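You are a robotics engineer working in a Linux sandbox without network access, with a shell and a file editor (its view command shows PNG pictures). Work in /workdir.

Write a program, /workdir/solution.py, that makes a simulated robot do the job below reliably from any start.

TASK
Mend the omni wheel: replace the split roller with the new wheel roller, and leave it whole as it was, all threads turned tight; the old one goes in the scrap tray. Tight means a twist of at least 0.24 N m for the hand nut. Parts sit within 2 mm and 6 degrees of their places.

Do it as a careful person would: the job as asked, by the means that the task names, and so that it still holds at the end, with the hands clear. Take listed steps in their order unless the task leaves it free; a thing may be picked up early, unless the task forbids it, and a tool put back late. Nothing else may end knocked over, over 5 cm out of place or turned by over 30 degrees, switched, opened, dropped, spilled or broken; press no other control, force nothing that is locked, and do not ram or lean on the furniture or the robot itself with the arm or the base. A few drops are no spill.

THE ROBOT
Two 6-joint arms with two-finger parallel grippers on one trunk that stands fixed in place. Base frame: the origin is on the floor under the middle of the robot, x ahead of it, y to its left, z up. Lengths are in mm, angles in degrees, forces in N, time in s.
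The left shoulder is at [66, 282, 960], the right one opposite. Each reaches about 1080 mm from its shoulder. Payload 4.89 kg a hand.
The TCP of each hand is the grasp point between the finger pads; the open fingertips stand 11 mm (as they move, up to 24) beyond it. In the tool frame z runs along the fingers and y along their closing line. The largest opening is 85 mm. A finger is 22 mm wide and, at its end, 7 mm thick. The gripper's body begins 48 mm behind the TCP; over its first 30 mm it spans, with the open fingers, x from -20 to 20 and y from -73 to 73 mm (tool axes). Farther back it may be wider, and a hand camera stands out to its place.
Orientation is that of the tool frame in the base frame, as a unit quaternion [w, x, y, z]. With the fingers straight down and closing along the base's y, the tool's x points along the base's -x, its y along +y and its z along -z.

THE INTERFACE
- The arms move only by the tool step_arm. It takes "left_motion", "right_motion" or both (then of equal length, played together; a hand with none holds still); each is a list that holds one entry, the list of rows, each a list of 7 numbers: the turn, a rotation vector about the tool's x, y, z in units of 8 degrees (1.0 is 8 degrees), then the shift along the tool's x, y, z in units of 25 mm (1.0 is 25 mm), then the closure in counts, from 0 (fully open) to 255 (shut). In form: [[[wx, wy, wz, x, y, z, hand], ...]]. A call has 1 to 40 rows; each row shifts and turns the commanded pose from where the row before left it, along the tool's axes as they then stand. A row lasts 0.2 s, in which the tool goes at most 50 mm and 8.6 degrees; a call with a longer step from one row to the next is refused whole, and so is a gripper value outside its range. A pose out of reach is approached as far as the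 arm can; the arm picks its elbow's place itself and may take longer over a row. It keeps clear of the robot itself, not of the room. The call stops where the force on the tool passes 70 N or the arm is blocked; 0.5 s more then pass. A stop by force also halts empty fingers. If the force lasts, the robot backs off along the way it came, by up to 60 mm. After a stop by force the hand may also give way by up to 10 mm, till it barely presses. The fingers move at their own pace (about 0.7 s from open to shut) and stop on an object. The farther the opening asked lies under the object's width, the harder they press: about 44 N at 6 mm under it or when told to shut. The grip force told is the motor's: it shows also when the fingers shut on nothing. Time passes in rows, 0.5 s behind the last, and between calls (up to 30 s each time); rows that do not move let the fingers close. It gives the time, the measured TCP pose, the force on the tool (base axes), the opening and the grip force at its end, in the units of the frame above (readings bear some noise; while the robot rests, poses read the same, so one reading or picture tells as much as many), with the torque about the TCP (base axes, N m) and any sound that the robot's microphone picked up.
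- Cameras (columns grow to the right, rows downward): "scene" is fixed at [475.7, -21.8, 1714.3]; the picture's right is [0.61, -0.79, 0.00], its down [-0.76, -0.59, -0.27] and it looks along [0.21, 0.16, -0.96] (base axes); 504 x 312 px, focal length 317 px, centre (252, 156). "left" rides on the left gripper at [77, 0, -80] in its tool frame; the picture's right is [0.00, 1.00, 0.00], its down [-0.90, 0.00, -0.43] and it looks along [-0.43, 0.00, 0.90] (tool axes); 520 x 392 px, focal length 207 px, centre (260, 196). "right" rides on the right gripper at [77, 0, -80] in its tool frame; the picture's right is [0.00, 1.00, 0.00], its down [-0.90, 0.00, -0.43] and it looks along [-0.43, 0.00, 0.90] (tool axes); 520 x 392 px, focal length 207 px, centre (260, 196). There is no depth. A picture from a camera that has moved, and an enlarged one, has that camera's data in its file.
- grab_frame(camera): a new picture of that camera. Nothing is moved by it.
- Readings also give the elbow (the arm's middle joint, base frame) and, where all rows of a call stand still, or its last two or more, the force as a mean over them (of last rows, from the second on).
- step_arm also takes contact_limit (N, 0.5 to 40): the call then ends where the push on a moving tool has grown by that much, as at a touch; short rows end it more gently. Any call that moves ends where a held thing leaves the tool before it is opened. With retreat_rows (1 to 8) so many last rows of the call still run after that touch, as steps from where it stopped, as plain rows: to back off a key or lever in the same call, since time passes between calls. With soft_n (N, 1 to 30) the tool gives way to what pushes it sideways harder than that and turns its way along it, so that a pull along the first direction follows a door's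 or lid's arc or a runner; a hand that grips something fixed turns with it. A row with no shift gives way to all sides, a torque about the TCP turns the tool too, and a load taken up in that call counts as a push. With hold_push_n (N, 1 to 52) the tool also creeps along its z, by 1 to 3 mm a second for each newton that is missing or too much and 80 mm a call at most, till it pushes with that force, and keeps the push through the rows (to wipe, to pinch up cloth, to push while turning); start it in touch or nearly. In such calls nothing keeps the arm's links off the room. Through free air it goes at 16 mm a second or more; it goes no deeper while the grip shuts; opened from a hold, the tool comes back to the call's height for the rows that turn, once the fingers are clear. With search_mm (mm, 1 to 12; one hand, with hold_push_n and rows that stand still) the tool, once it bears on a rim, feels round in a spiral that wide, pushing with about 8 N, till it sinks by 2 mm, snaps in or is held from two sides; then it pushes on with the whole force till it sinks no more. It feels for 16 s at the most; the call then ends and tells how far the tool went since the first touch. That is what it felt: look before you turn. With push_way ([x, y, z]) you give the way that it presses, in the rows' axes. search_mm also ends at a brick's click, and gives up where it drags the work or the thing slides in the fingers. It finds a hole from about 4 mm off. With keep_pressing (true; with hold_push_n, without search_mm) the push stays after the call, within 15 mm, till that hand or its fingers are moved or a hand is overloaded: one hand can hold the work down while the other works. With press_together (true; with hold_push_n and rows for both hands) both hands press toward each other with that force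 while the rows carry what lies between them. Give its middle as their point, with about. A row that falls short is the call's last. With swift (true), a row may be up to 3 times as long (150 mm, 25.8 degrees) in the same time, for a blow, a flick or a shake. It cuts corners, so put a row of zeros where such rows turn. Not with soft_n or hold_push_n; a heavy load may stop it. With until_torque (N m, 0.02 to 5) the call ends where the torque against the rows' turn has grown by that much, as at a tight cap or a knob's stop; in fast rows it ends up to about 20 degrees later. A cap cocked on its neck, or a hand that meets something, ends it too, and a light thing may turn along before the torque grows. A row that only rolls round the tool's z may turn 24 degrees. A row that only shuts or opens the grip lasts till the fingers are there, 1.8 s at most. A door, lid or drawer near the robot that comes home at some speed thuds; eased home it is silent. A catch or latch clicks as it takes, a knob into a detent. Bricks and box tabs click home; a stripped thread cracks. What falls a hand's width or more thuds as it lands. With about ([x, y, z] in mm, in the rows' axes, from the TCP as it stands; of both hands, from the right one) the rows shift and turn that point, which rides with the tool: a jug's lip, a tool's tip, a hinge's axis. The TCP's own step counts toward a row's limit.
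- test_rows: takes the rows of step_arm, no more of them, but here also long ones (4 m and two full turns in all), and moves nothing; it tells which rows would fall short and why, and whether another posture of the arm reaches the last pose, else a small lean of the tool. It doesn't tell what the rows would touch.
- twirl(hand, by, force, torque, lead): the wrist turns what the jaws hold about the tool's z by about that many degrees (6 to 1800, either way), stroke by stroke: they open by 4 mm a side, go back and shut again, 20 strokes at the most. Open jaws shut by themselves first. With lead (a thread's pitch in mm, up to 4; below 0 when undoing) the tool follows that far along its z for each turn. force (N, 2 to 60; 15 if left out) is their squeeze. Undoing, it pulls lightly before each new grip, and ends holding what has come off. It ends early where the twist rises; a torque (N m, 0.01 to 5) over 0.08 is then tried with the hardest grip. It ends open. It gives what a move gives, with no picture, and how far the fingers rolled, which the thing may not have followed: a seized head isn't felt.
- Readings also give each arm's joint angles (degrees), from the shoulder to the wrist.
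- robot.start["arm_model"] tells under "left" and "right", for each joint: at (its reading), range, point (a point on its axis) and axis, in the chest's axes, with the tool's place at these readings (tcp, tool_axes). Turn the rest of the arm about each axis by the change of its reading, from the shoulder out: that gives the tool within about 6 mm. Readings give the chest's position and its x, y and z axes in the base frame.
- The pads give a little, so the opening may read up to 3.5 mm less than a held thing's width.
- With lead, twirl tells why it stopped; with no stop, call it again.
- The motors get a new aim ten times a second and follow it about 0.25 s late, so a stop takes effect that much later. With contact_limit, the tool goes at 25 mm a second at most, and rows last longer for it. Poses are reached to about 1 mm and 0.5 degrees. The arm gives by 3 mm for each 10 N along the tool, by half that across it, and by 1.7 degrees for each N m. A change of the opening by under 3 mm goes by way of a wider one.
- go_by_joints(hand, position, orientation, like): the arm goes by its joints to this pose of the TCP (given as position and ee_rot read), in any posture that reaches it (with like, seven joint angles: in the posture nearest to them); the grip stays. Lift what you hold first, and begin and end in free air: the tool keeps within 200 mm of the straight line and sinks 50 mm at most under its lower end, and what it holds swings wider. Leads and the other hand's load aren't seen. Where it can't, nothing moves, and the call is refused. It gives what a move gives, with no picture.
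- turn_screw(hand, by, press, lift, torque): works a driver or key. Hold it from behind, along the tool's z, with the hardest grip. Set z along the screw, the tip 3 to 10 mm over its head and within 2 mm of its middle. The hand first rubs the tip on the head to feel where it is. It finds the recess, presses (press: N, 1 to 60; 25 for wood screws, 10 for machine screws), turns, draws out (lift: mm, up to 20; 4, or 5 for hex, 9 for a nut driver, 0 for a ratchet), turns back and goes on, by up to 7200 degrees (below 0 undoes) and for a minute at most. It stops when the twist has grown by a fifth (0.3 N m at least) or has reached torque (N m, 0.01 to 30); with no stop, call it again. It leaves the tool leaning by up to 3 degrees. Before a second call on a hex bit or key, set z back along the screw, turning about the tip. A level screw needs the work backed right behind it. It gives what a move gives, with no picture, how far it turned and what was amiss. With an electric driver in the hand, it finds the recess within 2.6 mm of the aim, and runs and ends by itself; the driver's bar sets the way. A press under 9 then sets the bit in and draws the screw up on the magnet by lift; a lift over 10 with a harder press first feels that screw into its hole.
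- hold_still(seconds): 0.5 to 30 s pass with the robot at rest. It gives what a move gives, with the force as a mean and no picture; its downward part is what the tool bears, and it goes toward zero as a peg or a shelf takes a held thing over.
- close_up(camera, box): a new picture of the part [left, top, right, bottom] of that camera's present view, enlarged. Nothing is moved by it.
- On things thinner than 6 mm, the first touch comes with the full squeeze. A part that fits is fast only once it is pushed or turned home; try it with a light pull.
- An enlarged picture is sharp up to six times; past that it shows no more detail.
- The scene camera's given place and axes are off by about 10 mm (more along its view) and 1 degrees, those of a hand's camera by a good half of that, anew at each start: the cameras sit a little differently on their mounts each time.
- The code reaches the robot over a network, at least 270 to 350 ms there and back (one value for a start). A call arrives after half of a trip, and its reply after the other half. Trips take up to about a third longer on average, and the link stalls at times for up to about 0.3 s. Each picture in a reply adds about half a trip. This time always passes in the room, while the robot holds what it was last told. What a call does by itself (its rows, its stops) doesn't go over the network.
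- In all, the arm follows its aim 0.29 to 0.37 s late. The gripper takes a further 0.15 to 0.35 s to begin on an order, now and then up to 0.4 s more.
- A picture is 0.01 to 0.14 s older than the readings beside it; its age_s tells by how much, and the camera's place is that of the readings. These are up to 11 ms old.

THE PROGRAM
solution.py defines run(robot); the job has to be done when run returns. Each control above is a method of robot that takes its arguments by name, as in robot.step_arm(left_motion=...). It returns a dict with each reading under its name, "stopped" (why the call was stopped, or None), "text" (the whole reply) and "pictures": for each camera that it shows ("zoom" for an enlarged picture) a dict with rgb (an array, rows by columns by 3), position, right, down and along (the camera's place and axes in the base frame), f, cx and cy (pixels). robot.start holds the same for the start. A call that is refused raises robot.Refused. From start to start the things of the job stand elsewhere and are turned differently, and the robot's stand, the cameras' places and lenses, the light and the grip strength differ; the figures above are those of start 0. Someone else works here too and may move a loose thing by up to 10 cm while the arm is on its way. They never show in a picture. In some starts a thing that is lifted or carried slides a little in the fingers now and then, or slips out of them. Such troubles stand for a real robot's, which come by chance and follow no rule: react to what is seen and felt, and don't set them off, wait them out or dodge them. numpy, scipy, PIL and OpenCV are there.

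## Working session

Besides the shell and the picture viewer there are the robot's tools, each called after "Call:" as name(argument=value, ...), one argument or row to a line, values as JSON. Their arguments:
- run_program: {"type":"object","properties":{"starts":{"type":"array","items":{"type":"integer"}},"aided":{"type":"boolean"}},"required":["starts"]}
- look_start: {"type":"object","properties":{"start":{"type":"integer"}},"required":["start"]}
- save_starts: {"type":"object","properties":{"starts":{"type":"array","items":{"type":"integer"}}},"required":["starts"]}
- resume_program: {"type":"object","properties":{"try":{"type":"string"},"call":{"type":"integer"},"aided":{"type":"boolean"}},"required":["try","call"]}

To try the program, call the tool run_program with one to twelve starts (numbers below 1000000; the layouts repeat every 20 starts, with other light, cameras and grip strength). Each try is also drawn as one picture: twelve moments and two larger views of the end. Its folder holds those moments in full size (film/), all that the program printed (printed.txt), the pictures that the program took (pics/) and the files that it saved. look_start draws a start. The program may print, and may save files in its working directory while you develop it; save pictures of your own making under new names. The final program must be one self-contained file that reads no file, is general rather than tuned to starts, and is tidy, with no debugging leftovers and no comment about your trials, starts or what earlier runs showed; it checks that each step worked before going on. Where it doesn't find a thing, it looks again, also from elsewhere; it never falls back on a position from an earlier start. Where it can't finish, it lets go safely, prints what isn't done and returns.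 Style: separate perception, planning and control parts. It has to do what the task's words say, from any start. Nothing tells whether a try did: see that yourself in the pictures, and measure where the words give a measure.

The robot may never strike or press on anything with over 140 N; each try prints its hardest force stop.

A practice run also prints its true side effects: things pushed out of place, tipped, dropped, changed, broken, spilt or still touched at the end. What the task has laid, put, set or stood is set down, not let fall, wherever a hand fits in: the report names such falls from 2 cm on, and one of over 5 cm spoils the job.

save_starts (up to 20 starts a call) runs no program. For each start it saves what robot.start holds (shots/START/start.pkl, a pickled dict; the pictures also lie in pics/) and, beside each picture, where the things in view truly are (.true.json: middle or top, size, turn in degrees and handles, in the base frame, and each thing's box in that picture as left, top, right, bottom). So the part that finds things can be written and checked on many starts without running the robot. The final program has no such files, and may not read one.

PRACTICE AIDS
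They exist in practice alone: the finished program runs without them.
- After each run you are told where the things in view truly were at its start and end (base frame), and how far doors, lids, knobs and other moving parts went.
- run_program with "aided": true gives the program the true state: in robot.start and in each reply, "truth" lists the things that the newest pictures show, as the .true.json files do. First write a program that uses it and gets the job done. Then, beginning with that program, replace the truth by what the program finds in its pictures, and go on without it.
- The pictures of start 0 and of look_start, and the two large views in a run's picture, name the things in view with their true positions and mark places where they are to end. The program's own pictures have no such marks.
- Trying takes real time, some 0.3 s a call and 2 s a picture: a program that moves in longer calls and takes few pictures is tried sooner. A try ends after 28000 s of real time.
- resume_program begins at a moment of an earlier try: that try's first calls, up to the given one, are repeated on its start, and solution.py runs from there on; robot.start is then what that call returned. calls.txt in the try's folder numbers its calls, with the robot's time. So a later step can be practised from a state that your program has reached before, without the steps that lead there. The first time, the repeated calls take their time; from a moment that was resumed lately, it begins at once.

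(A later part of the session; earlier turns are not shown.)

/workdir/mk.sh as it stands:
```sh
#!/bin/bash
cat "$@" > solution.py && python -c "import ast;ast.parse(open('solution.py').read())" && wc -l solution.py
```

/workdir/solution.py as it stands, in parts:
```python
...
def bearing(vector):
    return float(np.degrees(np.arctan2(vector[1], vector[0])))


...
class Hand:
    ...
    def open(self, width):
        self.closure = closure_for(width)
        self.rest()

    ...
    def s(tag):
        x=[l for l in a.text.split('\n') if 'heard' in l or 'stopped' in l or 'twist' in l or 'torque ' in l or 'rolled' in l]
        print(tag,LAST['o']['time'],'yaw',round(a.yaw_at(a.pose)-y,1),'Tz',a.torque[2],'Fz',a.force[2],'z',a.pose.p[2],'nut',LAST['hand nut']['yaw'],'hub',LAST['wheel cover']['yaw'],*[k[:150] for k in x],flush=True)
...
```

```bash
cd /workdir && cat src/50_job.py
```

```text
# =============================================================================
# The job
# =============================================================================

HOVER = 42.0             # the tool looks at a part from this far over its grasp
STROKE = 300.0           # the nut's turn with each grip
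TIGHT = 0.38             # the twist aimed for, well over the 0.24 N m asked
TRIES = 4


class Job:
    """The steps of the repair, with what is known of the bench."""

    def __init__(self, robot):
        self.robot = robot
        self.hands = [Hand(robot, "left"), Hand(robot, "right")]
        self.eyes = {hand: Eye(hand) for hand in self.hands}
        self.hand, self.helper = self.hands
        self.hub = None          # its x axis passes through the split roller's bay
        self.where = {}          # each thing's pose as last known
        self.held = None         # the pose of the worker's load in its tool frame
        self.holding_down = False

    def steps(self):
        return [("find the wheel, the new roller and the tray", self.survey),
                *((f"take off the {part.name}", partial(self.lay_aside, part)) for part in STACK),
                ("put the split roller in the scrap tray", partial(self.shift, OLD_ROLLER, self.scrap)),
                ("fit the new roller", partial(self.shift, NEW_ROLLER, self.fit_roller)),
                ("put back the cover", partial(self.shift, COVER, self.fit_on_square)),
                ("put back the sprocket", partial(self.shift, SPROCKET, self.fit_on_square)),
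                ("screw the hand nut tight", partial(self.shift, NUT, self.fit_nut)),
                ("push on the hub cap", partial(self.shift, CAP, self.fit_cap)),
                ("check the wheel and the tray", self.final_check)]

    @property
    def eye(self):
        return self.eyes[self.hand]

    @property
    def bench_z(self):
        return self.hub.p[2] - HUB_HEIGHT

    def seat(self, part):
        return self.hub @ part.seat

    def on_wheel(self, part):
        return flat_distance(self.where[part].p, self.seat(part).p) < 6

    # --- looking -------------------------------------------------------------

    def wheel_sightings(self):
        """Likely places of the wheel: from the first pictures, then from other viewpoints."""
        def scene(reply):
            view = View(reply["pictures"]["scene"])
            return view.balance(view.bench_colour())

        def likely(views):
            found = sorted((spot_wheel(view, USUAL_BENCH_Z) for view in views), key=lambda item: -item[0])
            return [point for score, point in found if score > 0.55]

        yield from likely([scene(self.robot.start)])
        yield from likely([eye.look() for eye in self.eyes.values()])
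        for hand, other in zip(self.hands, self.hands[::-1]):
            for x, y in ((500, 300), (700, 150), (500, 0)):
                other.move(parking_pose(other))
                hand.move(tool_at([x, y * hand.sign, HIGH_Z], 0))
                yield from likely([self.eyes[hand].look(), scene(self.robot.grab_frame(camera="scene"))])

    def find_wheel(self):
        for hand in self.hands:
            hand.move(hand.pose.no_lower_than(HIGH_Z))
        for point in self.wheel_sightings():
            self.hand, self.helper = self.hands if point[1] > -150 else self.hands[::-1]
            self.helper.move(parking_pose(self.helper))
            self.hand.move(viewpoint(self.hand, point, 150, 10, 0, 440))
            self.eye.look()
            pose, share = measure_wheel(self.eye.look(point, 135), point, (-40, -20, 0, 20, 40))
            if share > 0.5:
                return pose
        raise Failure("the wheel is nowhere to be seen")

    def survey(self):
        """Find the wheel, learn the camera's mount from views all round it, find the split roller."""
        self.hub = self.find_wheel()
        for _ in range(2):
            views, poses = [], []
            for station in WHEEL_TOUR:
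                self.hand.move(viewpoint(self.hand, self.hub.p + 25 * UP, *station))
                view = self.eye.look(self.hub.p, 100)
                pose, share = measure_wheel(view, self.hub.p, (-12, 0, 12))
                if share > 0.5:
                    views.append(view)
                    poses.append(pose)
            if len(views) < 5:
                continue
            error, hub, share = calibrate([self.eye.correct(view) for view in views], poses)
            greens = green_shares(views, hub)
            if share > 0.6 and np.min(greens) < 0.3 and np.sort(greens)[1] > 0.5:
                self.eye.mount_error = error
                self.hub = hub @ Pose.level([0, 0, 0], 45 * np.argmin(greens))
                self.where = {part: self.seat(part) for part in (*STACK, OLD_ROLLER)}
                for part in (NEW_ROLLER, TRAY):
                    self.where[part] = self.search(part, self.hub.p)
                return
        raise Failure("the wheel and its split roller can't be made out")

    def overlook(self, point):
        """Two whole pictures from high over a point of the bench, taken from opposite sides."""
        swings = sorted((-90, 90), key=lambda swing: abs(
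            self.hand.easy_yaw(point) + self.hand.sign * swing - self.hand.yaw))
        views = []
        for swing in swings:
            self.travel(viewpoint(self.hand, at_height(point, self.bench_z), swing, 10, 0, 470))
            views.append(self.eye.look())
        return views

    def pick_out(self, views, part, near):
        """The part's rough pose on the bench if the views show it, else None."""
        height = CRADLE_HEIGHT if part is NEW_ROLLER else part.underside
        shunned = [(self.hub.p, HUB.radius + 8)] + [(pose.p, other.radius) for other, pose in self.where.items()
                                                    if other.colour == part.colour and other is not part]
        score, pose = match_part(views, part, at_height(near, self.bench_z + height), 330, 2.5,
                                 shunned, "bench")
        return pose if score > 0.35 else None

    def search(self, part, near):
        """Seek a thing on the bench, from over the place where it should be and then all round."""
        around = [self.hub.p + 160 * heading(angle) for angle in (180, 90, 270, 0)]
        for point in (near, self.hub.p, *around):
            pose = self.pick_out(self.overlook(point), part, point)
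            if pose:
                return pose
        raise Failure(f"the {part.name} is nowhere to be seen")

    def locate(self, part):
        """Hover over a part that lies loose and measure it; follow it if it has been moved."""
        for _ in range(6):
            guess = self.where[part]
            self.travel(grasp_pose(self.hand, part, guess).shifted(HOVER * UP))
            pose = measure_part(self.eye.look(guess.p, part.radius + 28), part, guess, 22)
            self.where[part] = pose or self.search(part, guess.p)
            if pose and flat_distance(pose.p, guess.p) < 6 and abs(nearest(pose.yaw - guess.yaw, 0)) < 15:
                return
        raise Failure(f"the {part.name} can't be made out")

    def measure_hub(self, view):
        rim = COVER if self.on_wheel(COVER) else HUB
        pose, share = fit_pose(view, rim, self.hub, reaches=(4.0, 2.0, 1.0, 0.5))
        if share > 0.35:
            self.hub = Pose.level(at_height(pose.p, self.hub.p[2]), pose.yaw)
        return share > 0.35

    def look_at_wheel(self):
        """A view from over the wheel, which also renews the hub's pose."""
        for swing in (0, 90, -90):
            self.travel(viewpoint(self.hand, self.hub.p + 25 * UP, swing, 0, 0, 185))
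            view = self.eye.look(self.hub.p + 5 * UP, 88)
            if self.measure_hub(view):
                return view
        raise Failure("the wheel is not on its stand as it was")

    def free_spot(self, part):
        """A place for the part on the bench as it now is, with room left for those to follow."""
        views = self.overlook(self.hub.p)
        for thing in (NEW_ROLLER, TRAY):
            self.where[thing] = self.pick_out(views, thing, self.hub.p) or self.where[thing]
        things = [(self.hub.p, HUB.radius)] + [
            (pose.p, CRADLE_RADIUS if thing is NEW_ROLLER else thing.radius) for thing, pose in self.where.items()]
        waiting = [other for other in STACK if other is part or self.on_wheel(other)]
        return choose_spots(views, self.hand, at_height(self.hub.p, self.bench_z), things, waiting)[part]

    # --- taking --------------------------------------------------------------

    def travel(self, target):
        """Go up, across and down. A load is carried low unless it has to pass over the shaft."""
        start = self.hand.pose
        low = self.hand.load and passing_distance(start.p, target.p, self.hub.p) > 55
        level = self.hub.p[2] + (60 if low else 108)
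        if flat_distance(start.p, target.p) < 8:
            level = min(level, start.p[2])
        self.hand.move(start.no_lower_than(level), target.no_lower_than(level), target)

    def shift(self, part, put):
        """Take a part and put it in its next place; after a mishap find it and begin again."""
        for _ in range(TRIES):
            try:
                self.take(part)
                put(part)
                return
            except Mishap as mishap:
                print(f"{mishap}; looking for it")
                self.recover(part)
        raise Failure(f"the {part.name} keeps getting away")

    def recover(self, part):
        self.hand.set_opening(part.opening)
        self.hand.rest(2)
        self.let_wheel_go()
        if self.held:
            self.where[part] = Pose.level(at_height(self.hand.pose.p, self.bench_z + part.underside),
                                          (self.hand.pose @ self.held).yaw)
            self.held = None

    def take(self, part):
        self.hand.set_opening(part.opening)
        if not self.on_wheel(part):
            self.locate(part)
            self.grasp(part, grasp_pose(self.hand, part, self.where[part]))
            self.hand.creep(12, 6)
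        elif part is CAP:
            self.pull_cap()
        elif part is NUT:
            self.unscrew_nut()
        else:
            self.look_at_wheel()
            self.where[part] = self.seat(part)
            self.grasp(part, grasp_pose(self.hand, part, self.where[part]))
            self.lift_clear(part)

    def grasp(self, part, pose):
        self.travel(pose.shifted(HOVER * UP))
        if self.hand.feel_to(pose.shifted(UP)) and self.hand.pose.p[2] > pose.p[2] + 3:
            raise Mishap(f"something is in the way of the {part.name}")
        self.hand.settle(pose)
        self.hand.grip(part)
        self.held = self.hand.pose.inverse() @ self.where[part]

    def clearance(self, part):
        """How far over its seat a part is clear of the wheel."""
        return 28.0 if part.shape is BARREL else SHAFT_LENGTH + 7 - part.seat.p[2]

    def height_over(self, pose):
        return (self.hand.pose @ self.held).p[2] - pose.p[2]

    def lift_clear(self, part):
        self.hand.creep(max(self.clearance(part) - self.height_over(self.seat(part)), 1), 6)
        if self.hand.force[2] < -3:
            raise Failure(f"the {part.name} sticks to the wheel")

    def hold_wheel_down(self):
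        helper, pose = self.helper, hold_down_pose(self.helper, self.hub)
        back = -heading(helper.yaw_at(pose))
        self.travel(tool_at(at_height(self.hub.p, 1000), bearing(back)))
        helper.set_opening(HOLD_DOWN_WIDTH)
        self.holding_down = True
        helper.move(pose.shifted(170 * back + 230 * UP), pose.shifted(45 * back + 85 * UP),
                    pose.shifted(14 * UP))
        helper.settle(pose.shifted(8 * UP))
        helper.creep(-10, 4)
        helper.press(18, 5, keep_pressing=True)
        if helper.force[2] < 12 or abs(helper.pose.p[2] - pose.p[2]) > 4:
            raise Mishap("the helping hand is not on the cover")
        return bearing(back)

    def let_wheel_go(self):
        if not self.holding_down:
            return
        helper, pose = self.helper, hold_down_pose(self.helper, self.hub)
        back = -heading(helper.yaw_at(pose))
        self.hand.move(self.hand.pose.no_lower_than(self.hub.p[2] + 125))
        for _ in range(4):       # the pads spring back as they come free, which stops the call
            if helper.pose.p[2] < pose.p[2] + 10:
                helper.play(helper.rows_through(helper.line(helper.pose, pose.shifted(16 * UP), 8.0)))
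        helper.move(pose.shifted(90 * back + 45 * UP), pose.shifted(200 * back + 250 * UP), parking_pose(helper))
        self.holding_down = False

    def pull_cap(self):
        self.look_at_wheel()
        self.where[CAP] = self.seat(CAP)
        self.grasp(CAP, tool_at(self.seat(CAP).p + CAP.grip * UP, self.hold_wheel_down()))
        for newtons in (14, 18, 20):
            self.hand.press(newtons, 6, way=UP)
            if self.height_over(self.seat(CAP)) > 9:
                return self.let_wheel_go()
        raise Failure("the hub cap won't come off")

    def regrip_nut(self, end):
        """Take the nut anew with the wrist at one end (1 or -1) of its range."""
        hand, nut = self.hand, self.where[NUT]
        yaw = nearest(nut.yaw + NUT.period / 2, hand.easy_yaw(nut.p) + end * STROKE / 2, NUT.period)
        if hand.load:
            hand.release(NUT.opening)
        hand.roll(yaw - hand.yaw, 23)
        hand.settle(tool_at(nut.p + NUT.grip * UP, yaw))
        hand.grip(NUT)
        self.held = hand.pose.inverse() @ Pose.level(nut.p, hand.yaw - NUT.period / 2)

    def turn_nut(self, degrees, rate, **options):
        """Turn it and follow it along the thread; gives how far it rose."""
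        before = self.hand.pose.p[2]
        self.hand.roll(degrees, rate, **options)
        rose = self.hand.pose.p[2] - before
        height = np.clip(self.where[NUT].p[2] + rose - self.seat(NUT).p[2], 0, THREAD_LENGTH + 2)
        self.where[NUT] = Pose.level(self.seat(NUT).p + height * UP, self.hand.yaw - NUT.period / 2)
        return rose

    def unscrew_nut(self):
        hand = self.hand
        self.look_at_wheel()
        nut = measure_part(self.eye.look(self.where[NUT].p, 40), NUT, self.where[NUT], 6)
        if nut is None:
            raise Failure("the hand nut can't be made out")
        self.where[NUT] = Pose.level(at_height(self.hub.p, nut.p[2]), nut.yaw)
        over = grasp_pose(hand, NUT, self.where[NUT])
        self.travel(over.shifted(HOVER * UP))
        hand.feel_to(over)
        for _ in range(14):
            self.regrip_nut(-1)
            rose = self.turn_nut(STROKE, 22, hold_push_n=2)
            if rose < 0.7 or self.height_over(self.seat(NUT)) > THREAD_LENGTH:
                before = hand.pose.p[2]
                hand.creep(4, 2)         # too weak a pull to lift the wheel
                if hand.pose.p[2] > before + 2.5:
                    return self.lift_clear(NUT)
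        raise Failure("the hand nut won't come off")

    # --- putting -------------------------------------------------------------

    def bring(self, part, target, clear):
        """Carry the part to clear over the target, see how it sits in the fingers, and give the
        tool pose that puts it there."""
        hand = self.hand
        for _ in range(3):
            self.travel((target @ self.held.inverse()).shifted(clear * UP))
            expected = hand.pose @ self.held
            seen = measure_held(self.eye.look(expected.p + part.waist * UP, part.radius + 14), part, expected)
            self.held = hand.pose.inverse() @ seen
            if np.linalg.norm(seen.p - expected.p) < 2.5 and (expected.inverse() @ seen).tilt < 3:
                break
        return target @ self.held.inverse()

    def lower(self, goal, newtons):
        """Let the load down to the goal until it bears; gives how far short of it that was."""
        for _ in range(3):
            self.hand.creep(min(goal.p[2] - self.hand.pose.p[2], 0) - 2, newtons, goal)
            if self.hand.force[2] > 0.4 * newtons or self.hand.pose.p[2] < goal.p[2] - 8:
                break
        return self.hand.pose.p[2] - goal.p[2]

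    def let_go(self, part):
        pose = self.hand.pose @ self.held
        self.hand.release(part.opening)
        self.where[part], self.held = Pose.level(pose.p, pose.yaw), None

    def carried_pose(self, point):
        """The level pose that the load has at this point when the wrist is at ease."""
        return Pose.level(point, (tool_at(point, self.hand.easy_yaw(point)) @ self.held).yaw)

    def lay_aside(self, part):
        self.shift(part, partial(self.set_down, self.free_spot(part)))

    def set_down(self, spot, part):
        target = self.carried_pose(spot + part.underside * UP)
        if self.lower(self.bring(part, target, 22), 4) > 5:
            self.hand.creep(25, 6)
            return self.set_down(self.free_spot(part), part)
        self.let_go(part)
        self.where[part] = Pose.level(at_height(self.where[part].p, target.p[2]), self.where[part].yaw)
        self.locate(part)

    def tray_view(self):
        """A view of the tray, which also renews its pose."""
        for _ in range(4):
            tray = self.where[TRAY]
            self.travel(viewpoint(self.hand, tray.p + 15 * UP, 0, -15, 0, 200))
            view = self.eye.look(tray.p, 130)
            score, pose = match_part([view], TRAY, tray.p, 60, 2.0)
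            self.where[TRAY] = pose if score > 0.5 else self.search(TRAY, tray.p)
            if score > 0.5 and flat_distance(pose.p, tray.p) < 25:
                return view
        raise Failure("the scrap tray can't be made out")

    def scrap_in_tray(self):
        view = self.tray_view()
        floor = self.where[TRAY].p + (TRAY_FLOOR + OLD_ROLLER.underside) * UP
        return match_part([view], OLD_ROLLER, floor, 45, 1.0)[0] > 0.25

    def scrap(self, part):
        self.tray_view()
        tray = self.where[TRAY]
        point = tray.p + (TRAY_FLOOR + part.underside) * UP
        yaw = nearest(tray.yaw + 90, self.carried_pose(point).yaw, 180)
        if self.lower(self.bring(part, Pose.level(point, yaw), 30), 4) > 8:
            self.hand.creep(20, 6)
            return self.scrap(part)
        self.let_go(part)
        if not self.scrap_in_tray():
            raise Mishap("the split roller is not in the tray")

    def fit_roller(self, part):
        """Lower it into the forks; where its barrel or pins meet them, try a little to the side."""
        misses = {"along": iter((1, -1, 2, -2, 3, -3)), "across": iter((0.8, -0.8, 1.6, -1.6))}
        offset = {"along": 0, "across": 0}

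        def seat():
            yaw = nearest(self.seat(part).yaw, self.carried_pose(self.seat(part).p).yaw, 180)
            return Pose.level(self.seat(part).outer([offset["along"], offset["across"], 0]), yaw)

        while None not in offset.values():
            self.bring(part, seat(), self.clearance(part))
            self.measure_hub(self.eye.look(self.hub.outer([25, 0, 0]), 75))
            short = self.lower(seat() @ self.held.inverse(), 2.5)
            if short < 2.5:
                self.let_go(part)
                return self.confirm(part)
            way = "along" if short > 8 else "across"
            offset[way] = next(misses[way], None)
            self.lift_clear(part)
        raise Failure("the new roller won't go into its forks")

    def slide_on(self, part, seat, allowed):
        """Lower a part over the shaft; tells whether it sank to within allowed of its seat."""
        goal = self.bring(part, seat, self.clearance(part))
        if self.lower(goal, 6) > allowed:
            self.hand.rest(10, hold_push_n=8, search_mm=3)
        if self.height_over(seat) > allowed:
            self.lift_clear(part)
            return False
        return True

    def fit_on_square(self, part):
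        """The cover or the sprocket. It goes back turned as it was; failing that, a step further."""
        for yaw in (0, 0, *np.arange(part.period, 90, part.period)):
            yaw = nearest(self.hub.yaw + yaw, self.carried_pose(self.hub.p).yaw, 90)
            if self.slide_on(part, Pose.level(self.seat(part).p, yaw), 2.5):
                self.let_go(part)
                return self.confirm(part)
        raise Failure(f"the {part.name} won't go on the shaft")

    def fit_nut(self, part):
        if not any(self.slide_on(part, self.carried_pose(self.seat(part).p), THREAD_LENGTH + 3)
                   for _ in range(TRIES)):
            raise Failure("the hand nut won't go on the shaft")
        nut = self.hand.pose @ self.held
        self.where[NUT] = Pose.level(at_height(self.hub.p, nut.p[2]), nut.yaw)
        for _ in range(14):
            self.regrip_nut(1)
            self.turn_nut(-STROKE, 12, hold_push_n=4, until_torque=0.15)
            if self.hand.stopped and self.tighten():
                self.let_go(part)
                return self.confirm(part)
        self.let_go(part)
        raise Mishap("the hand nut doesn't take the thread")

    def tighten(self):
        """Turn on in small steps; tells whether the nut is tight, not just turning stiffly."""
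        hand, tight_readings = self.hand, 0
        for step in range(25):
            if hand.yaw < hand.easy_yaw(hand.pose.p) - 168 or (step > 8 and hand.twist < 0.1):
                return False
            self.turn_nut(-2.5, 1.5)
            if hand.twist > 0.25 and self.where[NUT].p[2] > self.seat(NUT).p[2] + 4.5:
                self.let_go(NUT)
                raise Mishap("the hand nut jams on the thread")
            tight_readings += hand.twist > TIGHT
            if tight_readings == 2:
                return True
        return False

    def fit_cap(self, part):
        seat = self.seat(part)
        for _ in range(TRIES):
            self.lower(self.bring(part, self.carried_pose(seat.p), self.clearance(part)), 4)
            for _ in range(2):
                self.hand.press(20, 8)
                if self.height_over(seat) < 2:
                    self.let_go(part)
                    return self.confirm(part)
            self.lift_clear(part)
        raise Failure("the hub cap won't snap on")

    def confirm(self, part):
        """See that a part just fitted sits in its place."""
        self.look_at_wheel()
        seat = self.seat(part)
        pose = measure_part(self.eye.look(seat.p + part.waist * UP, part.radius + 20), part, seat, 6)
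        if pose is None or flat_distance(pose.p, seat.p) > 2.2:
            raise Mishap(f"the {part.name} doesn't sit right")
        self.where[part] = pose

    def final_check(self):
        if np.min(green_shares([self.look_at_wheel()], self.hub)) < 0.3:
            raise Failure("a roller is missing from the wheel")
        if not self.scrap_in_tray():
            self.shift(OLD_ROLLER, self.scrap)

    def withdraw(self):
        """Set down whatever is still held, and take both hands away."""
        def lay_down():
            part = self.hand.load
            if part and self.held and self.hand.force[2] < 1 and not self.on_wheel(part):
                self.set_down(self.where[part].p - part.underside * UP, part)

        def open_up():
            if self.hand.load:
                self.lower(self.hand.pose.shifted(-60 * UP), 3)
                self.hand.release(self.hand.load.opening)

        def rise():
            self.hand.move(self.hand.pose.no_lower_than(HIGH_Z), parking_pose(self.hand))

        for action in (lay_down, open_up, self.let_wheel_go, rise):
            try:
                action()
            except (Failure, Mishap, self.robot.Refused) as trouble:
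                print(f"while withdrawing: {trouble}")


def run(robot):
    job = Job(robot)
    to_do = job.steps()
    try:
        while to_do:
            to_do[0][1]()
            print(f"done: {to_do.pop(0)[0]}")
    except (Failure, Mishap, robot.Refused) as trouble:
        print(f"stopped because {trouble}")
        print("not done: " + "; ".join(name for name, _ in to_do))
    job.withdraw()
```

```bash
cd /workdir && cat x_util.py | head -80; cat mock.py; cat t_lib.py; cat pk.py; python -c "import pyflakes" 
```

```text
import pickle
from PIL import Image
np.set_printoptions(suppress=True,precision=2,linewidth=200)
LAST={}
_note=Hand.note
def note(self,reply):
    LAST['o']=reply
    for t in reply.get('truth',[]):
        n=t['name']
        if n=='wheel roller':
            if 'wheel' in LAST and flat_distance(t['centre'],LAST['wheel'])<75:
                if 'slot' in LAST and flat_distance(t['centre'],LAST['slot'])<20: n='new'
                else: continue
            elif t['centre'][2]<760 or 'wheel' in LAST: n='new'
        LAST[n]=t
    if reply['stopped']: print('   STOP',self.side,reply['time'],str(reply['stopped'])[:110],flush=True)
    return _note(self,reply)
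Hand.note=note
def brief(h,tag,*names):
    o=LAST['o']
    extra=[l for l in o['text'].split('\n') if not l.startswith(('left_','right_','chest','time','right joints','left joints'))]
    e=Rotation.from_matrix(h.pose.R@np.diag([-1.,1,-1])).as_euler('xyz',degrees=True)
    tr=[f"| {n.split()[-1]} {LAST[n]['centre']} y{LAST[n]['yaw']} t{LAST[n].get('tilt')}" for n in names if n in LAST]
    print(f"[{tag}] t={o['time']} p={h.pose.p} e={e.round(1)} F={h.force} Tz={h.torque[2]} w={h.width}",*[x.replace('the force on the tool changed by as much as was asked; the commanded pose now lies on the row\'s line, as far along as the tool got','TOUCH')[:170] for x in extra],*tr,flush=True)
def pic(h,name,box=None):
    o=h.robot.close_up(camera=h.side,box=box) if box else h.robot.grab_frame(camera=h.side)
    p=dict(list(o['pictures'].values())[0]); p['tool']=(h.pose.p,h.pose.R); p['width']=h.width; p['truth']=o.get('truth')
    pickle.dump(p,open(name+'.pkl','wb'))
import pickle,sys,glob,json,os,runpy,numpy as np
from scipy.spatial.transform import Rotation as R
class Mock:
    class Refused(Exception): pass
    def __init__(s,k):
        s.start=pickle.load(open(f'/workdir/shots/{k}/start.pkl','rb')); s.o=dict(s.start)
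        d=json.load(open(glob.glob(f'/workdir/shots/{k}/pics/*scene*.true.json')[0])); d=d if isinstance(d,list) else d['things']
        s.start['truth']=d; s.n=0
    def step_arm(s,left_motion=None,right_motion=None,**k):
        s.n+=1
        for side,m in(('left',left_motion),('right',right_motion)):
            if m is None: continue
            assert 1<=len(m[0])<=40
            q=s.o[side+'_ee_rot']; r=R.from_quat([*q[1:],q[0]]); p=np.array(s.o[side+'_position'])
            for row in m[0]:
                row=np.array(row); a=np.linalg.norm(row[:3])*8
                assert np.linalg.norm(row[3:6])*25<=50 and (a<=8.6 or (a<=24.001 and abs(row[:2]).max()==0)),row
                p=p+r.apply(row[3:6]*25); r=r*R.from_rotvec(row[:3]*8,degrees=True); s.o['time']+=.2
                s.o[side+'_width']=85.2-row[6]/3
            q=r.as_quat(); s.o[side+'_ee_rot']=[q[3],*q[:3]]; s.o[side+'_position']=list(p)
        s.o['time']+=1; s.o['text']=''; return dict(s.o)
    def grab_frame(s,camera): return {'pictures':{camera:s.start['pictures'][camera]}}
    def close_up(s,camera,box): return s.grab_frame(camera)
os.makedirs('/tmp/mock',exist_ok=True); os.chdir('/tmp/mock')
m=Mock(int(sys.argv[1])); runpy.run_path('/workdir/solution.py')['run'](m); print('calls',m.n,'time',m.o['time'])
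import sys,pickle,time,glob,os
from PIL import Image
exec(''.join(open(f).read() for f in sorted(glob.glob('src/[0-3]*.py'))))
np.set_printoptions(suppress=True,precision=2,linewidth=200)
def load(f): return pickle.load(open(f,'rb'))
def V(f):
    p=load(f); v=View(p,Pose(*p['tool']),p['width']) if 'tool' in p else View(p); v.truth=p.get('truth'); return v
def draw(view,items,sc=2,reach=.5):
    im=cv2.resize(np.clip(view.rgb,0,255).astype(np.uint8),None,fx=sc,fy=sc,interpolation=cv2.INTER_CUBIC)
    for shape,pose in items:
        e=find_edges(view,shape,pose,reach); ms=e.misses(view,pose)
        pts=shape.outline(pose.inner(view.camera.p))[0]; pts=pose.outer(pts); pts=pts[view.sees(pts)]
        for u in view.project(pts): cv2.circle(im,tuple(np.round((u+.5)*sc-.5).astype(int)),1,(0,0,255),-1)
        for u,m in zip(e.pixels,ms): cv2.circle(im,tuple(np.round((u+.5)*sc-.5).astype(int)),1,(0,255,255) if abs(m)<1 else (255,0,255),-1)
    return im
def save(ims,cols=2,f='v/a.png'):
    h=max(i.shape[0] for i in ims); w=max(i.shape[1] for i in ims)
    ims=[np.pad(i,((0,h-i.shape[0]),(0,w-i.shape[1]),(0,0))) for i in ims]
    while len(ims)%cols: ims.append(ims[0]*0)
    Image.fromarray(np.vstack([np.hstack(ims[i:i+cols]) for i in range(0,len(ims),cols)])).save(f)
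import sys,pickle,numpy as np,cv2
from PIL import Image
d,cols,sc=sys.argv[1],int(sys.argv[2]),float(sys.argv[3]); ims=[]
for n in sys.argv[4:]:
    p=pickle.load(open(f'{d}/{n}.pkl','rb')); im=cv2.resize(p['rgb'],(int(520*sc),int(390*sc)),interpolation=cv2.INTER_AREA)
    cv2.putText(im,n,(4,14),0,.5,(255,255,0),1); ims.append(im)
while len(ims)%cols: ims.append(ims[0]*0)
Image.fromarray(np.vstack([np.hstack(ims[i:i+cols]) for i in range(0,len(ims),cols)])).save('v/a.png')Traceback (most recent call last):
  File "<string>", line 1, in <module>
    import pyflakes
ModuleNotFoundError: No module named 'pyflakes'
```

```bash
cd /workdir && ls runs/016_start1 | head -80; cat shots/1/pics/*scene.true.json | head -60; ls shots/1 shots/1/pics
```

```text
G.pkl
calls.txt
cap2_grip.pkl
cap2_hover.pkl
cap2_over.pkl
cap2_up.pkl
cap_grip.pkl
cap_hover.pkl
cap_up.pkl
cov2_grip.pkl
cov2_hover.pkl
cov2_over.pkl
cov2_up.pkl
cov_grip.pkl
cov_hover.pkl
cov_up.pkl
end.pkl
film
film.png
hub.pkl
new_done.pkl
new_grip.pkl
new_hover.pkl
new_in.pkl
new_over.pkl
new_up.pkl
nut2_grip.pkl
nut2_hover.pkl
nut2_over.pkl
nut2_up.pkl
nut_grip.pkl
nut_hover.pkl
nut_on.pkl
nut_turn.pkl
nut_up.pkl
old_grip.pkl
old_hover.pkl
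old_up.pkl
pics
printed.txt
s0.pkl
solution.py
spr2_grip.pkl
spr2_hover.pkl
spr2_over.pkl
spr2_up.pkl
spr_grip.pkl
spr_hover.pkl
spr_up.pkl
v0.pkl
v1.pkl
v2.pkl
v3.pkl
v4.pkl
v5.pkl
v6.pkl
{"time_s": 0.0, "things": [{"name": "wheel roller", "centre": [642.0, -30.0, 764.0], "size": [44.0, 22.0, 22.0], "yaw": -45.0, "tilt": 0, "foot_top_z": [753.0, 775.0], "box": [252, 180, 265, 197]}, {"name": "wheel roller", "centre": [686.0, -48.0, 764.0], "size": [44.0, 22.0, 22.0], "yaw": 0.0, "tilt": 0, "foot_top_z": [753.0, 775.0], "box": [254, 161, 266, 176]}, {"name": "wheel roller", "centre": [730.0, -30.0, 764.0], "size": [44.0, 22.0, 22.0], "yaw": 45.0, "tilt": 0, "foot_top_z": [753.0, 775.0], "box": [238, 148, 254, 161]}, {"name": "wheel roller", "centre": [748.0, 14.0, 764.0], "size": [44.0, 22.0, 22.0], "yaw": 90.0, "tilt": 0, "foot_top_z": [753.0, 775.0], "box": [218, 148, 234, 159]}, {"name": "wheel roller", "centre": [730.0, 58.0, 764.0], "size": [44.0, 22.0, 22.0], "yaw": 135.0, "tilt": 0, "foot_top_z": [753.0, 775.0], "box": [203, 158, 217, 173]}, {"name": "wheel roller", "centre": [686.0, 76.0, 764.0], "size": [44.0, 22.0, 22.0], "yaw": 180.0, "tilt": 0, "foot_top_z": [753.0, 775.0], "box": [202, 177, 214, 194]}, {"name": "wheel roller", "centre": [642.0, 58.0, 764.0], "size": [44.0, 22.0, 22.0], "yaw": -135.0, "tilt": 0, "foot_top_z": [753.0, 775.0], "box": [213, 194, 230, 208]}, {"name": "wheel roller", "centre": [827.0, 3.0, 757.0], "size": [44.0, 22.0, 22.0], "yaw": -120.0, "tilt": 15, "foot_top_z": [744.0, 770.0], "box": [212, 119, 230, 129]}, {"name": "wheel cover", "centre": [686.0, 14.0, 776.0], "size": [137.0, 137.0, 18.0], "yaw": -135.0, "tilt": 0, "foot_top_z": [767.0, 785.0], "box": [203, 147, 265, 207]}, {"name": "drive sprocket", "centre": [686.0, 14.0, 793.0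], "size": [54.0, 54.0, 16.0], "yaw": -135.0, "tilt": 0, "foot_top_z": [785.0, 801.0], "box": [221, 162, 246, 186]}, {"name": "hand nut", "centre": [686.0, 14.0, 808.0], "size": [36.0, 36.0, 14.0], "yaw": -135.0, "tilt": 0, "foot_top_z": [801.0, 815.0], "box": [225, 162, 241, 179]}, {"name": "hub cap", "centre": [686.0, 14.0, 824.0], "size": [22.0, 22.0, 15.0], "yaw": -135.0, "tilt": 0, "foot_top_z": [817.0, 831.0], "box": [228, 163, 238, 174]}, {"name": "split roller", "centre": [624.0, 14.0, 764.0], "size": [44.0, 22.0, 22.0], "yaw": -90.0, "tilt": 0, "foot_top_z": [753.0, 775.0], "box": [234, 196, 251, 209]}, {"name": "omni scrap", "top": [595.0, -122.0, 744.0], "size": [104.0, 84.0], "yaw": -169.0}, {"name": "wheel leaflet", "centre": [866.0, -207.0, 873.0], "size": [420.0, 193.0, 265.0], "yaw": -144.0, "tilt": 0, "foot_top_z": [740.0, 1005.0], "box": [207, 0, 414, 163]}, {"name": "wheel hub", "centre": [686.0, 14.0, 789.0], "size": [137.0, 137.0, 74.0], "yaw": -135.0, "tilt": 0, "foot_top_z": [752.0, 825.0], "box": [208, 148, 259, 209]}]}shots/1:
pics
start.pkl

shots/1/pics:
000_left.json
000_left.png
000_left.true.json
000_right.json
000_right.png
000_right.true.json
000_scene.json
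000_scene.png
000_scene.true.json
```

```bash
cd /workdir && cat > x_dbg.py <<'EOF'


# ---------------------------------------------------------------- debug layer
import pickle, traceback, functools, time as _time
np.set_printoptions(suppress=True, precision=2, linewidth=220)
DBG = dict(t=0.0, n=0, depth=0, truth={}, job=None, log=None, look=0)
TRUE_NAME = {"hub cap": "hub cap", "hand nut": "hand nut", "sprocket": "drive sprocket", "cover": "wheel cover",
             "split roller": "split roller", "hub": "wheel hub"}
def L(*a):
    if DBG['log'] is None: DBG['log'] = open('log.txt', 'w')
    print(f"{DBG['n']:4d} {DBG['t']:6.1f} " + '  ' * DBG['depth'] + ' '.join(str(x) for x in a), file=DBG['log'], flush=True)
def fmt(x):
    if isinstance(x, Pose): return f"<{x.p.round(2)} y{x.yaw:.1f} t{min(x.tilt,180-x.tilt):.1f}>"
    if isinstance(x, Part): return x.name
    if isinstance(x, View): return f"view{getattr(x,'n','')}"
    if isinstance(x, (tuple, list)): return '(' + ', '.join(fmt(y) for y in x[:8]) + ')'
    if isinstance(x, (float, np.floating)): return f"{x:.2f}"
    if isinstance(x, np.ndarray): return str(x.round(2))
    if isinstance(x, (Hand, Job, Eye)): return ''
    if isinstance(x, partial): return x.func.__name__
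    if callable(x): return getattr(x, '__name__', '?')
    if isinstance(x, dict): return '{' + ', '.join(f'{fmt(k)}: {fmt(v)}' for k, v in x.items()) + '}'
    return str(x)
class Proxy:
    def __init__(s, r): s.r = r; s.start = r.start; s.Refused = r.Refused
    def __getattr__(s, name):
        f = getattr(s.r, name)
        def call(**k):
            DBG['n'] += 1
            try: o = f(**k)
            except s.r.Refused as e:
                L('REFUSED', name, e); raise
            DBG['t'] = o.get('time', DBG['t'])
            if o.get('truth'): DBG['truth'] = o['truth']
            if name == 'step_arm':
                side = 'left' if 'left_motion' in k else 'right'
                rows = k[side + '_motion'][0]
                opts = {a: (np.round(b, 1).tolist() if a == 'push_way' else b) for a, b in k.items() if not a.endswith('motion')}
                extra = [l[:150] for l in o['text'].split('\n') if not l.startswith(('left_', 'right_', 'chest', 'time', 'right joints', 'left joints')) and l.strip()]
                w, x, y, z = o[side + '_ee_rot']; R = Rotation.from_quat([x, y, z, w]).as_matrix()
                L(f". {side[0]}{len(rows)} g{rows[-1][6]:.0f} {opts if opts else ''} p={np.array(o[side+'_position'])} y{bearing(R[:,1])-90:.1f} F={np.array(o[side+'_ft_force'])} Tz={o[side+'_ft_torque'][2]} w={o[side+'_width']}",
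                  *(['STOP'] if o['stopped'] else []), *extra)
            return o
        return call
def traced(f, label, before=True):
    @functools.wraps(f)
    def g(*a, **k):
        args = ' '.join(x for x in map(fmt, a) if x)
        if before: L('>', label, args)
        DBG['depth'] += 1; c = _time.process_time()
        try: r = f(*a, **k)
        except (Failure, Mishap) as e:
            DBG['depth'] -= 1; L('!!', label, type(e).__name__, e); raise
        DBG['depth'] -= 1
        if r is not None or not before: L('<', label, '' if before else args, '=>', fmt(r), f'[{_time.process_time()-c:.1f}s]' if not before else '')
        return r
    return g
import inspect
for _n, _f in list(vars(Job).items()):
    if inspect.isfunction(_f) and not inspect.isgeneratorfunction(_f) and _n not in ('__init__', 'seat', 'on_wheel', 'steps', 'travel', 'clearance', 'height_over', 'carried_pose'):
        setattr(Job, _n, traced(_f, _n))
for _n in ('match_part', 'measure_part', 'measure_held', 'spot_wheel', 'measure_wheel', 'calibrate', 'green_shares', 'choose_spots'):
    globals()[_n] = traced(globals()[_n], _n, False)
_look = Eye.look
def look(self, *a, **k):
    v = _look(self, *a, **k); DBG['look'] += 1; v.n = DBG['look']
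    d = dict(vars(v)); d['rgb'] = np.clip(v.rgb, 0, 255).astype(np.uint8); d['truth'] = DBG['truth']
    for key in ('told', 'camera', 'tool'): d[key] = (d[key].p, d[key].R)
    pickle.dump(d, open(f"v{v.n:03d}.pkl", 'wb'))
    tr = ''
    if a and DBG['truth']:
        near = sorted((t for t in DBG['truth'] if 'centre' in t), key=lambda t: np.linalg.norm(np.array(t['centre']) - a[0]))[:1]
        tr = ' '.join(f"TRUE {t['name']} {t['centre']} y{t['yaw']} t{t.get('tilt')}" for t in near)
    L('@ view', v.n, *map(fmt, a), tr)
    return v
Eye.look = look
_run = run
def run(robot):
    try: _run(Proxy(robot))
    except Exception:
        L(traceback.format_exc()); print(traceback.format_exc()[-600:])
    print('sim time', DBG['t'], 'calls', DBG['n'], 'looks', DBG['look'])
EOF
cat > b.sh <<'EOF'
#!/bin/bash
# b.sh [dbg files]
./mk.sh src/[0-9]*.py "$@"
EOF
chmod +x b.sh; ./b.sh x_dbg.py; cat > lint.py <<'EOF'
import ast,builtins,sys
src=open('solution.py').read(); t=ast.parse(src)
defs=set(dir(builtins)); used=set()
for n in ast.walk(t):
    if isinstance(n,(ast.FunctionDef,ast.ClassDef)): defs.add(n.name)
    elif isinstance(n,ast.Name):
        (used if isinstance(n.ctx,ast.Load) else defs).add(n.id)
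    elif isinstance(n,ast.arg): defs.add(n.arg)
    elif isinstance(n,ast.alias): defs.add((n.asname or n.name).split('.')[0])
    elif isinstance(n,ast.ExceptHandler) and n.name: defs.add(n.name)
attrs={n.attr for n in ast.walk(t) if isinstance(n,ast.Attribute)}
print('undefined',used-defs)
print('unused',{d for d in defs-set(dir(builtins))-used-attrs})
selfattrs={n.attr for n in ast.walk(t) if isinstance(n,ast.Attribute) and isinstance(n.value,ast.Name) and n.value.id in('self','hand','helper','job') and isinstance(n.ctx,ast.Load)}
stored={n.attr for n in ast.walk(t) if isinstance(n,ast.Attribute) and isinstance(n.ctx,ast.Store)}
print('no such attr',selfattrs-defs-stored)
print('longest line',max(len(l) for l in src.split('\n')))
EOF
python lint.py; timeout 250 python mock.py 1 | tail -20; head -30 /tmp/mock/log.txt
```

```text
1361 solution.py
undefined set()
unused {'__getattr__', 'THREAD_PITCH', '__matmul__', 'TRUE_NAME', '_', '__init__'}
no such attr set()
longest line 230
stopped because the wheel is nowhere to be seen
not done: find the wheel, the new roller and the tray; take off the hub cap; take off the hand nut; take off the sprocket; take off the cover; put the split roller in the scrap tray; fit the new roller; put back the cover; put back the sprocket; screw the hand nut tight; push on the hub cap; check the wheel and the tray
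sim time 107.80000000000071 calls 61 looks 24
calls 31 time 107.80000000000071
   0    0.0 > survey 
   0    0.0   > find_wheel 
   1    1.6     . l3 g0  p=[ 575.7  273.1 1095. ] y0.0 F=[ 0.4 -0.6  0.6] Tz=0.0 w=85.2
   2    3.2     . r3 g0  p=[ 657.7 -351.7 1105.9] y0.0 F=[1.1 0.8 0.7] Tz=0.01 w=85.2
   2    3.2     < spot_wheel view 740.00 => (1.00, [678.  -8. 767.]) [0.1s]
   3    5.8     . r8 g0  p=[ 420. -400. 1095.] y0.0 F=[1.1 0.8 0.7] Tz=0.01 w=85.2
   4   10.4     . l18 g0  p=[ 710.45  -53.52 1098.63] y-234.5 F=[ 0.4 -0.6  0.6] Tz=0.0 w=85.2
   5   10.4     @ view 1 
   6   10.4     @ view 2 [678.  -8. 767.] 135 
   6   10.4     < measure_wheel view2 [678.  -8. 767.] (-40, -20, 0, 20, 40) => (<[727.01 -62.42 805.46] y23.9 t0.0>, 0.40) [0.7s]
   7   10.4     @ view 3 
   8   10.4     @ view 4 
   8   10.4     < spot_wheel view3 740.00 => (0.94, [ 806. -176.  767.]) [0.1s]
   8   10.4     < spot_wheel view4 740.00 => (-0.00, [  30. -620.  767.]) [0.1s]
   9   15.0     . l18 g0  p=[ 420.  400. 1095.] y0.0 F=[ 0.4 -0.6  0.6] Tz=0.0 w=85.2
  10   20.0     . r20 g0  p=[ 849.84 -141.31 1098.63] y-141.6 F=[1.1 0.8 0.7] Tz=0.01 w=85.2
  11   20.0     @ view 5 
  12   20.0     @ view 6 [ 806. -176.  767.] 135 
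  12   20.0     < measure_wheel view6 [ 806. -176.  767.] (-40, -20, 0, 20, 40) => (<[821.99 -59.47 808.79] y17.4 t0.0>, 0.28) [0.7s]
  13   25.0     . r20 g0  p=[ 420. -400. 1095.] y0.0 F=[1.1 0.8 0.7] Tz=0.01 w=85.2
  14   27.0     . l5 g0  p=[ 500.  300. 1095.] y0.0 F=[ 0.4 -0.6  0.6] Tz=0.0 w=85.2
  15   27.0     @ view 7 
  16   27.0     < spot_wheel view7 740.00 => (0.00, [  30. -620.  767.]) [0.1s]
  16   27.0     < spot_wheel view 740.00 => (1.00, [678.  -8. 767.]) [0.0s]
  17   28.6     . r3 g0  p=[ 420. -400. 1095.] y0.0 F=[1.1 0.8 0.7] Tz=0.01 w=85.2
  18   33.2     . l18 g0  p=[ 710.45  -53.52 1098.63] y-234.5 F=[ 0.4 -0.6  0.6] Tz=0.0 w=85.2
  19   33.2     @ view 8 
  20   33.2     @ view 9 [678.  -8. 767.] 135 
  20   33.2     < measure_wheel view9 [678.  -8. 767.] (-40, -20, 0, 20, 40) => (<[ 719.73 -109.34  803.56] y11.6 t0.0>, 0.26) [0.7s]
  21   34.8     . r3 g0  p=[ 420. -400. 1095.] y0.0 F=[1.1 0.8 0.7] Tz=0.01 w=85.2
```

Call:
run_program(
  starts=[1,13,6],
  aided=true,
)

```text
start 1: the program ran to its end; ended at 791 s after 336 calls; force stops 0; side effects: none; picture: runs/018_start1/film.png
truly, at the start (base frame, mm): wheel roller middle [642.0, -30.0, 764.0], turned -45.0 degrees; wheel roller middle [686.0, -48.0, 764.0], turned 0.0 degrees; wheel roller middle [730.0, -30.0, 764.0], turned 45.0 degrees; wheel roller middle [748.0, 14.0, 764.0], turned 90.0 degrees; wheel roller middle [730.0, 58.0, 764.0], turned 135.0 degrees; wheel roller middle [686.0, 76.0, 764.0], turned 180.0 degrees; wheel roller middle [642.0, 58.0, 764.0], turned -135.0 degrees; wheel roller middle [827.0, 3.0, 757.0], turned -120.0 degrees; wheel cover middle [686.0, 14.0, 776.0], turned -135.0 degrees; drive sprocket middle [686.0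, 14.0, 793.0], turned -135.0 degrees; hand nut middle [686.0, 14.0, 808.0], turned -135.0 degrees; hub cap middle [686.0, 14.0, 824.0], turned -135.0 degrees; split roller middle [624.0, 14.0, 764.0], turned -90.0 degrees; omni scrap top [595.0, -122.0, 744.0], turned -169.0 degrees; wheel leaflet middle [866.0, -207.0, 873.0], turned -144.0 degrees; wheel hub middle [686.0, 14.0, 789.0], turned -135.0 degrees
truly, at the end (base frame, mm): wheel roller middle [641.0, -29.0, 764.0], turned -47.0 degrees; wheel roller middle [684.0, -48.0, 764.0], turned -2.0 degrees; wheel roller middle [729.0, -31.0, 764.0], turned 43.0 degrees; wheel roller middle [748.0, 13.0, 764.0], turned 88.0 degrees; wheel roller middle [731.0, 57.0, 764.0], turned 133.0 degrees; wheel roller middle [687.0, 76.0, 764.0], turned 179.0 degrees; wheel roller middle [643.0, 59.0, 764.0], turned -136.0 degrees; wheel roller middle [624.0, 16.0, 764.0], turned 88.0 degrees; wheel cover middle [686.0, 14.0, 776.0], turned -137.0 degrees; drive sprocket middle [686.0, 14.0, 793.0], turned -137.0 degrees; hand nut middle [686.0, 14.0, 808.0], turned -60.0 degrees; hub cap middle [686.0, 14.0, 824.0], turned -14.0 degrees; split roller middle [594.0, -121.0, 755.0], turned -78.0 degrees; omni scrap top [594.0, -122.0, 744.0], turned -169.0 degrees
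done: find the wheel, the new roller and the tray
done: take off the hub cap
done: take off the hand nut
done: take off the sprocket
done: take off the cover
done: put the split roller in the scrap tray
done: fit the new roller
done: put back the cover
done: put back the sprocket
done: screw the hand nut tight
done: push on the hub cap
done: check the wheel and the tray
sim time 790.8 calls 336 looks 61

start 13: the program ran to its end; ended at 786 s after 342 calls; force stops 0; side effects: none; picture: runs/018_start13/film.png
truly, at the start (base frame, mm): wheel roller middle [483.0, -325.0, 764.0], turned -90.0 degrees; wheel roller middle [501.0, -369.0, 764.0], turned -45.0 degrees; wheel roller middle [545.0, -387.0, 764.0], turned 0.0 degrees; wheel roller middle [589.0, -369.0, 764.0], turned 45.0 degrees; wheel roller middle [607.0, -325.0, 764.0], turned 90.0 degrees; wheel roller middle [589.0, -281.0, 764.0], turned 135.0 degrees; wheel roller middle [545.0, -263.0, 764.0], turned -180.0 degrees; wheel roller middle [711.0, -401.0, 757.0], turned -143.0 degrees; wheel cover middle [545.0, -325.0, 776.0], turned -180.0 degrees; drive sprocket middle [545.0, -325.0, 793.0], turned -180.0 degrees; hand nut middle [545.0, -325.0, 808.0], turned -180.0 degrees; hub cap middle [545.0, -325.0, 824.0], turned -180.0 degrees; split roller middle [501.0, -281.0, 764.0], turned -135.0 degrees; omni scrap top [384.0, -285.0, 744.0], turned 150.0 degrees; wheel leaflet middle [502.0, -671.0, 873.0], turned 178.0 degrees; wheel hub middle [545.0, -325.0, 789.0], turned -180.0 degrees
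truly, at the end (base frame, mm): wheel roller middle [483.0, -323.0, 764.0], turned -92.0 degrees; wheel roller middle [500.0, -367.0, 764.0], turned -47.0 degrees; wheel roller middle [543.0, -387.0, 764.0], turned -2.0 degrees; wheel roller middle [587.0, -370.0, 764.0], turned 43.0 degrees; wheel roller middle [607.0, -327.0, 764.0], turned 88.0 degrees; wheel roller middle [590.0, -283.0, 764.0], turned 133.0 degrees; wheel roller middle [547.0, -263.0, 764.0], turned 178.0 degrees; wheel roller middle [502.0, -280.0, 764.0], turned -137.0 degrees; wheel cover middle [545.0, -325.0, 776.0], turned 178.0 degrees; drive sprocket middle [545.0, -325.0, 793.0], turned 178.0 degrees; hand nut middle [545.0, -325.0, 808.0], turned -103.0 degrees; hub cap middle [545.0, -325.0, 824.0], turned 43.0 degrees; split roller middle [378.0, -282.0, 755.0], turned -113.0 degrees; omni scrap top [384.0, -284.0, 744.0], turned 150.0 degrees; wheel hub middle [545.0, -325.0, 789.0], turned 178.0 degrees; scrap tray middle [384.0, -284.0, 753.0], turned 150.0 degrees
done: find the wheel, the new roller and the tray
done: take off the hub cap
done: take off the hand nut
done: take off the sprocket
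done: take off the cover
done: put the split roller in the scrap tray
done: fit the new roller
done: put back the cover
done: put back the sprocket
done: screw the hand nut tight
done: push on the hub cap
stopped because a roller is missing from the wheel
not done: check the wheel and the tray
sim time 785.6 calls 342 looks 66

start 6: the program ran to its end; ended at 806 s after 339 calls; force stops 0; side effects: none; picture: runs/018_start6/film.png
truly, at the start (base frame, mm): wheel roller middle [501.0, 41.0, 764.0], turned -45.0 degrees; wheel roller middle [544.0, 23.0, 764.0], turned 0.0 degrees; wheel roller middle [588.0, 41.0, 764.0], turned 45.0 degrees; wheel roller middle [606.0, 85.0, 764.0], turned 90.0 degrees; wheel roller middle [588.0, 129.0, 764.0], turned 135.0 degrees; wheel roller middle [544.0, 147.0, 764.0], turned 180.0 degrees; wheel roller middle [501.0, 129.0, 764.0], turned -135.0 degrees; wheel roller middle [609.0, 239.0, 757.0], turned -126.0 degrees; wheel cover middle [544.0, 85.0, 776.0], turned -135.0 degrees; drive sprocket middle [544.0, 85.0, 793.0], turned -135.0 degrees; hand nut middle [544.0, 85.0, 808.0], turned -135.0 degrees; hub cap middle [544.0, 85.0, 824.0], turned -135.0 degrees; split roller middle [482.0, 85.0, 764.0], turned -90.0 degrees; omni scrap top [379.0, -5.0, 744.0], turned -159.0 degrees; roller cradle middle [610.0, 239.0, 749.0], turned -126.0 degrees; wheel leaflet middle [845.0, -89.0, 873.0], turned -120.0 degrees
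truly, at the end (base frame, mm): wheel roller middle [499.0, 42.0, 764.0], turned -47.0 degrees; wheel roller middle [543.0, 23.0, 764.0], turned -2.0 degrees; wheel roller middle [587.0, 40.0, 764.0], turned 43.0 degrees; wheel roller middle [607.0, 83.0, 764.0], turned 88.0 degrees; wheel roller middle [589.0, 128.0, 764.0], turned 133.0 degrees; wheel roller middle [546.0, 147.0, 764.0], turned 178.0 degrees; wheel roller middle [502.0, 130.0, 764.0], turned -136.0 degrees; wheel roller middle [482.0, 87.0, 764.0], turned 88.0 degrees; wheel cover middle [544.0, 85.0, 776.0], turned -137.0 degrees; drive sprocket middle [544.0, 85.0, 793.0], turned -137.0 degrees; hand nut middle [544.0, 85.0, 808.0], turned -59.0 degrees; hub cap middle [544.0, 85.0, 824.0], turned -22.0 degrees; split roller middle [377.0, 0.0, 755.0], turned -66.0 degrees; omni scrap top [379.0, -4.0, 744.0], turned -159.0 degrees; roller cradle middle [609.0, 239.0, 749.0], turned -126.0 degrees
done: find the wheel, the new roller and the tray
done: take off the hub cap
done: take off the hand nut
done: take off the sprocket
done: take off the cover
done: put the split roller in the scrap tray
done: fit the new roller
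done: put back the cover
done: put back the sprocket
done: screw the hand nut tight
done: push on the hub cap
done: check the wheel and the tray
sim time 805.8 calls 339 looks 65
```

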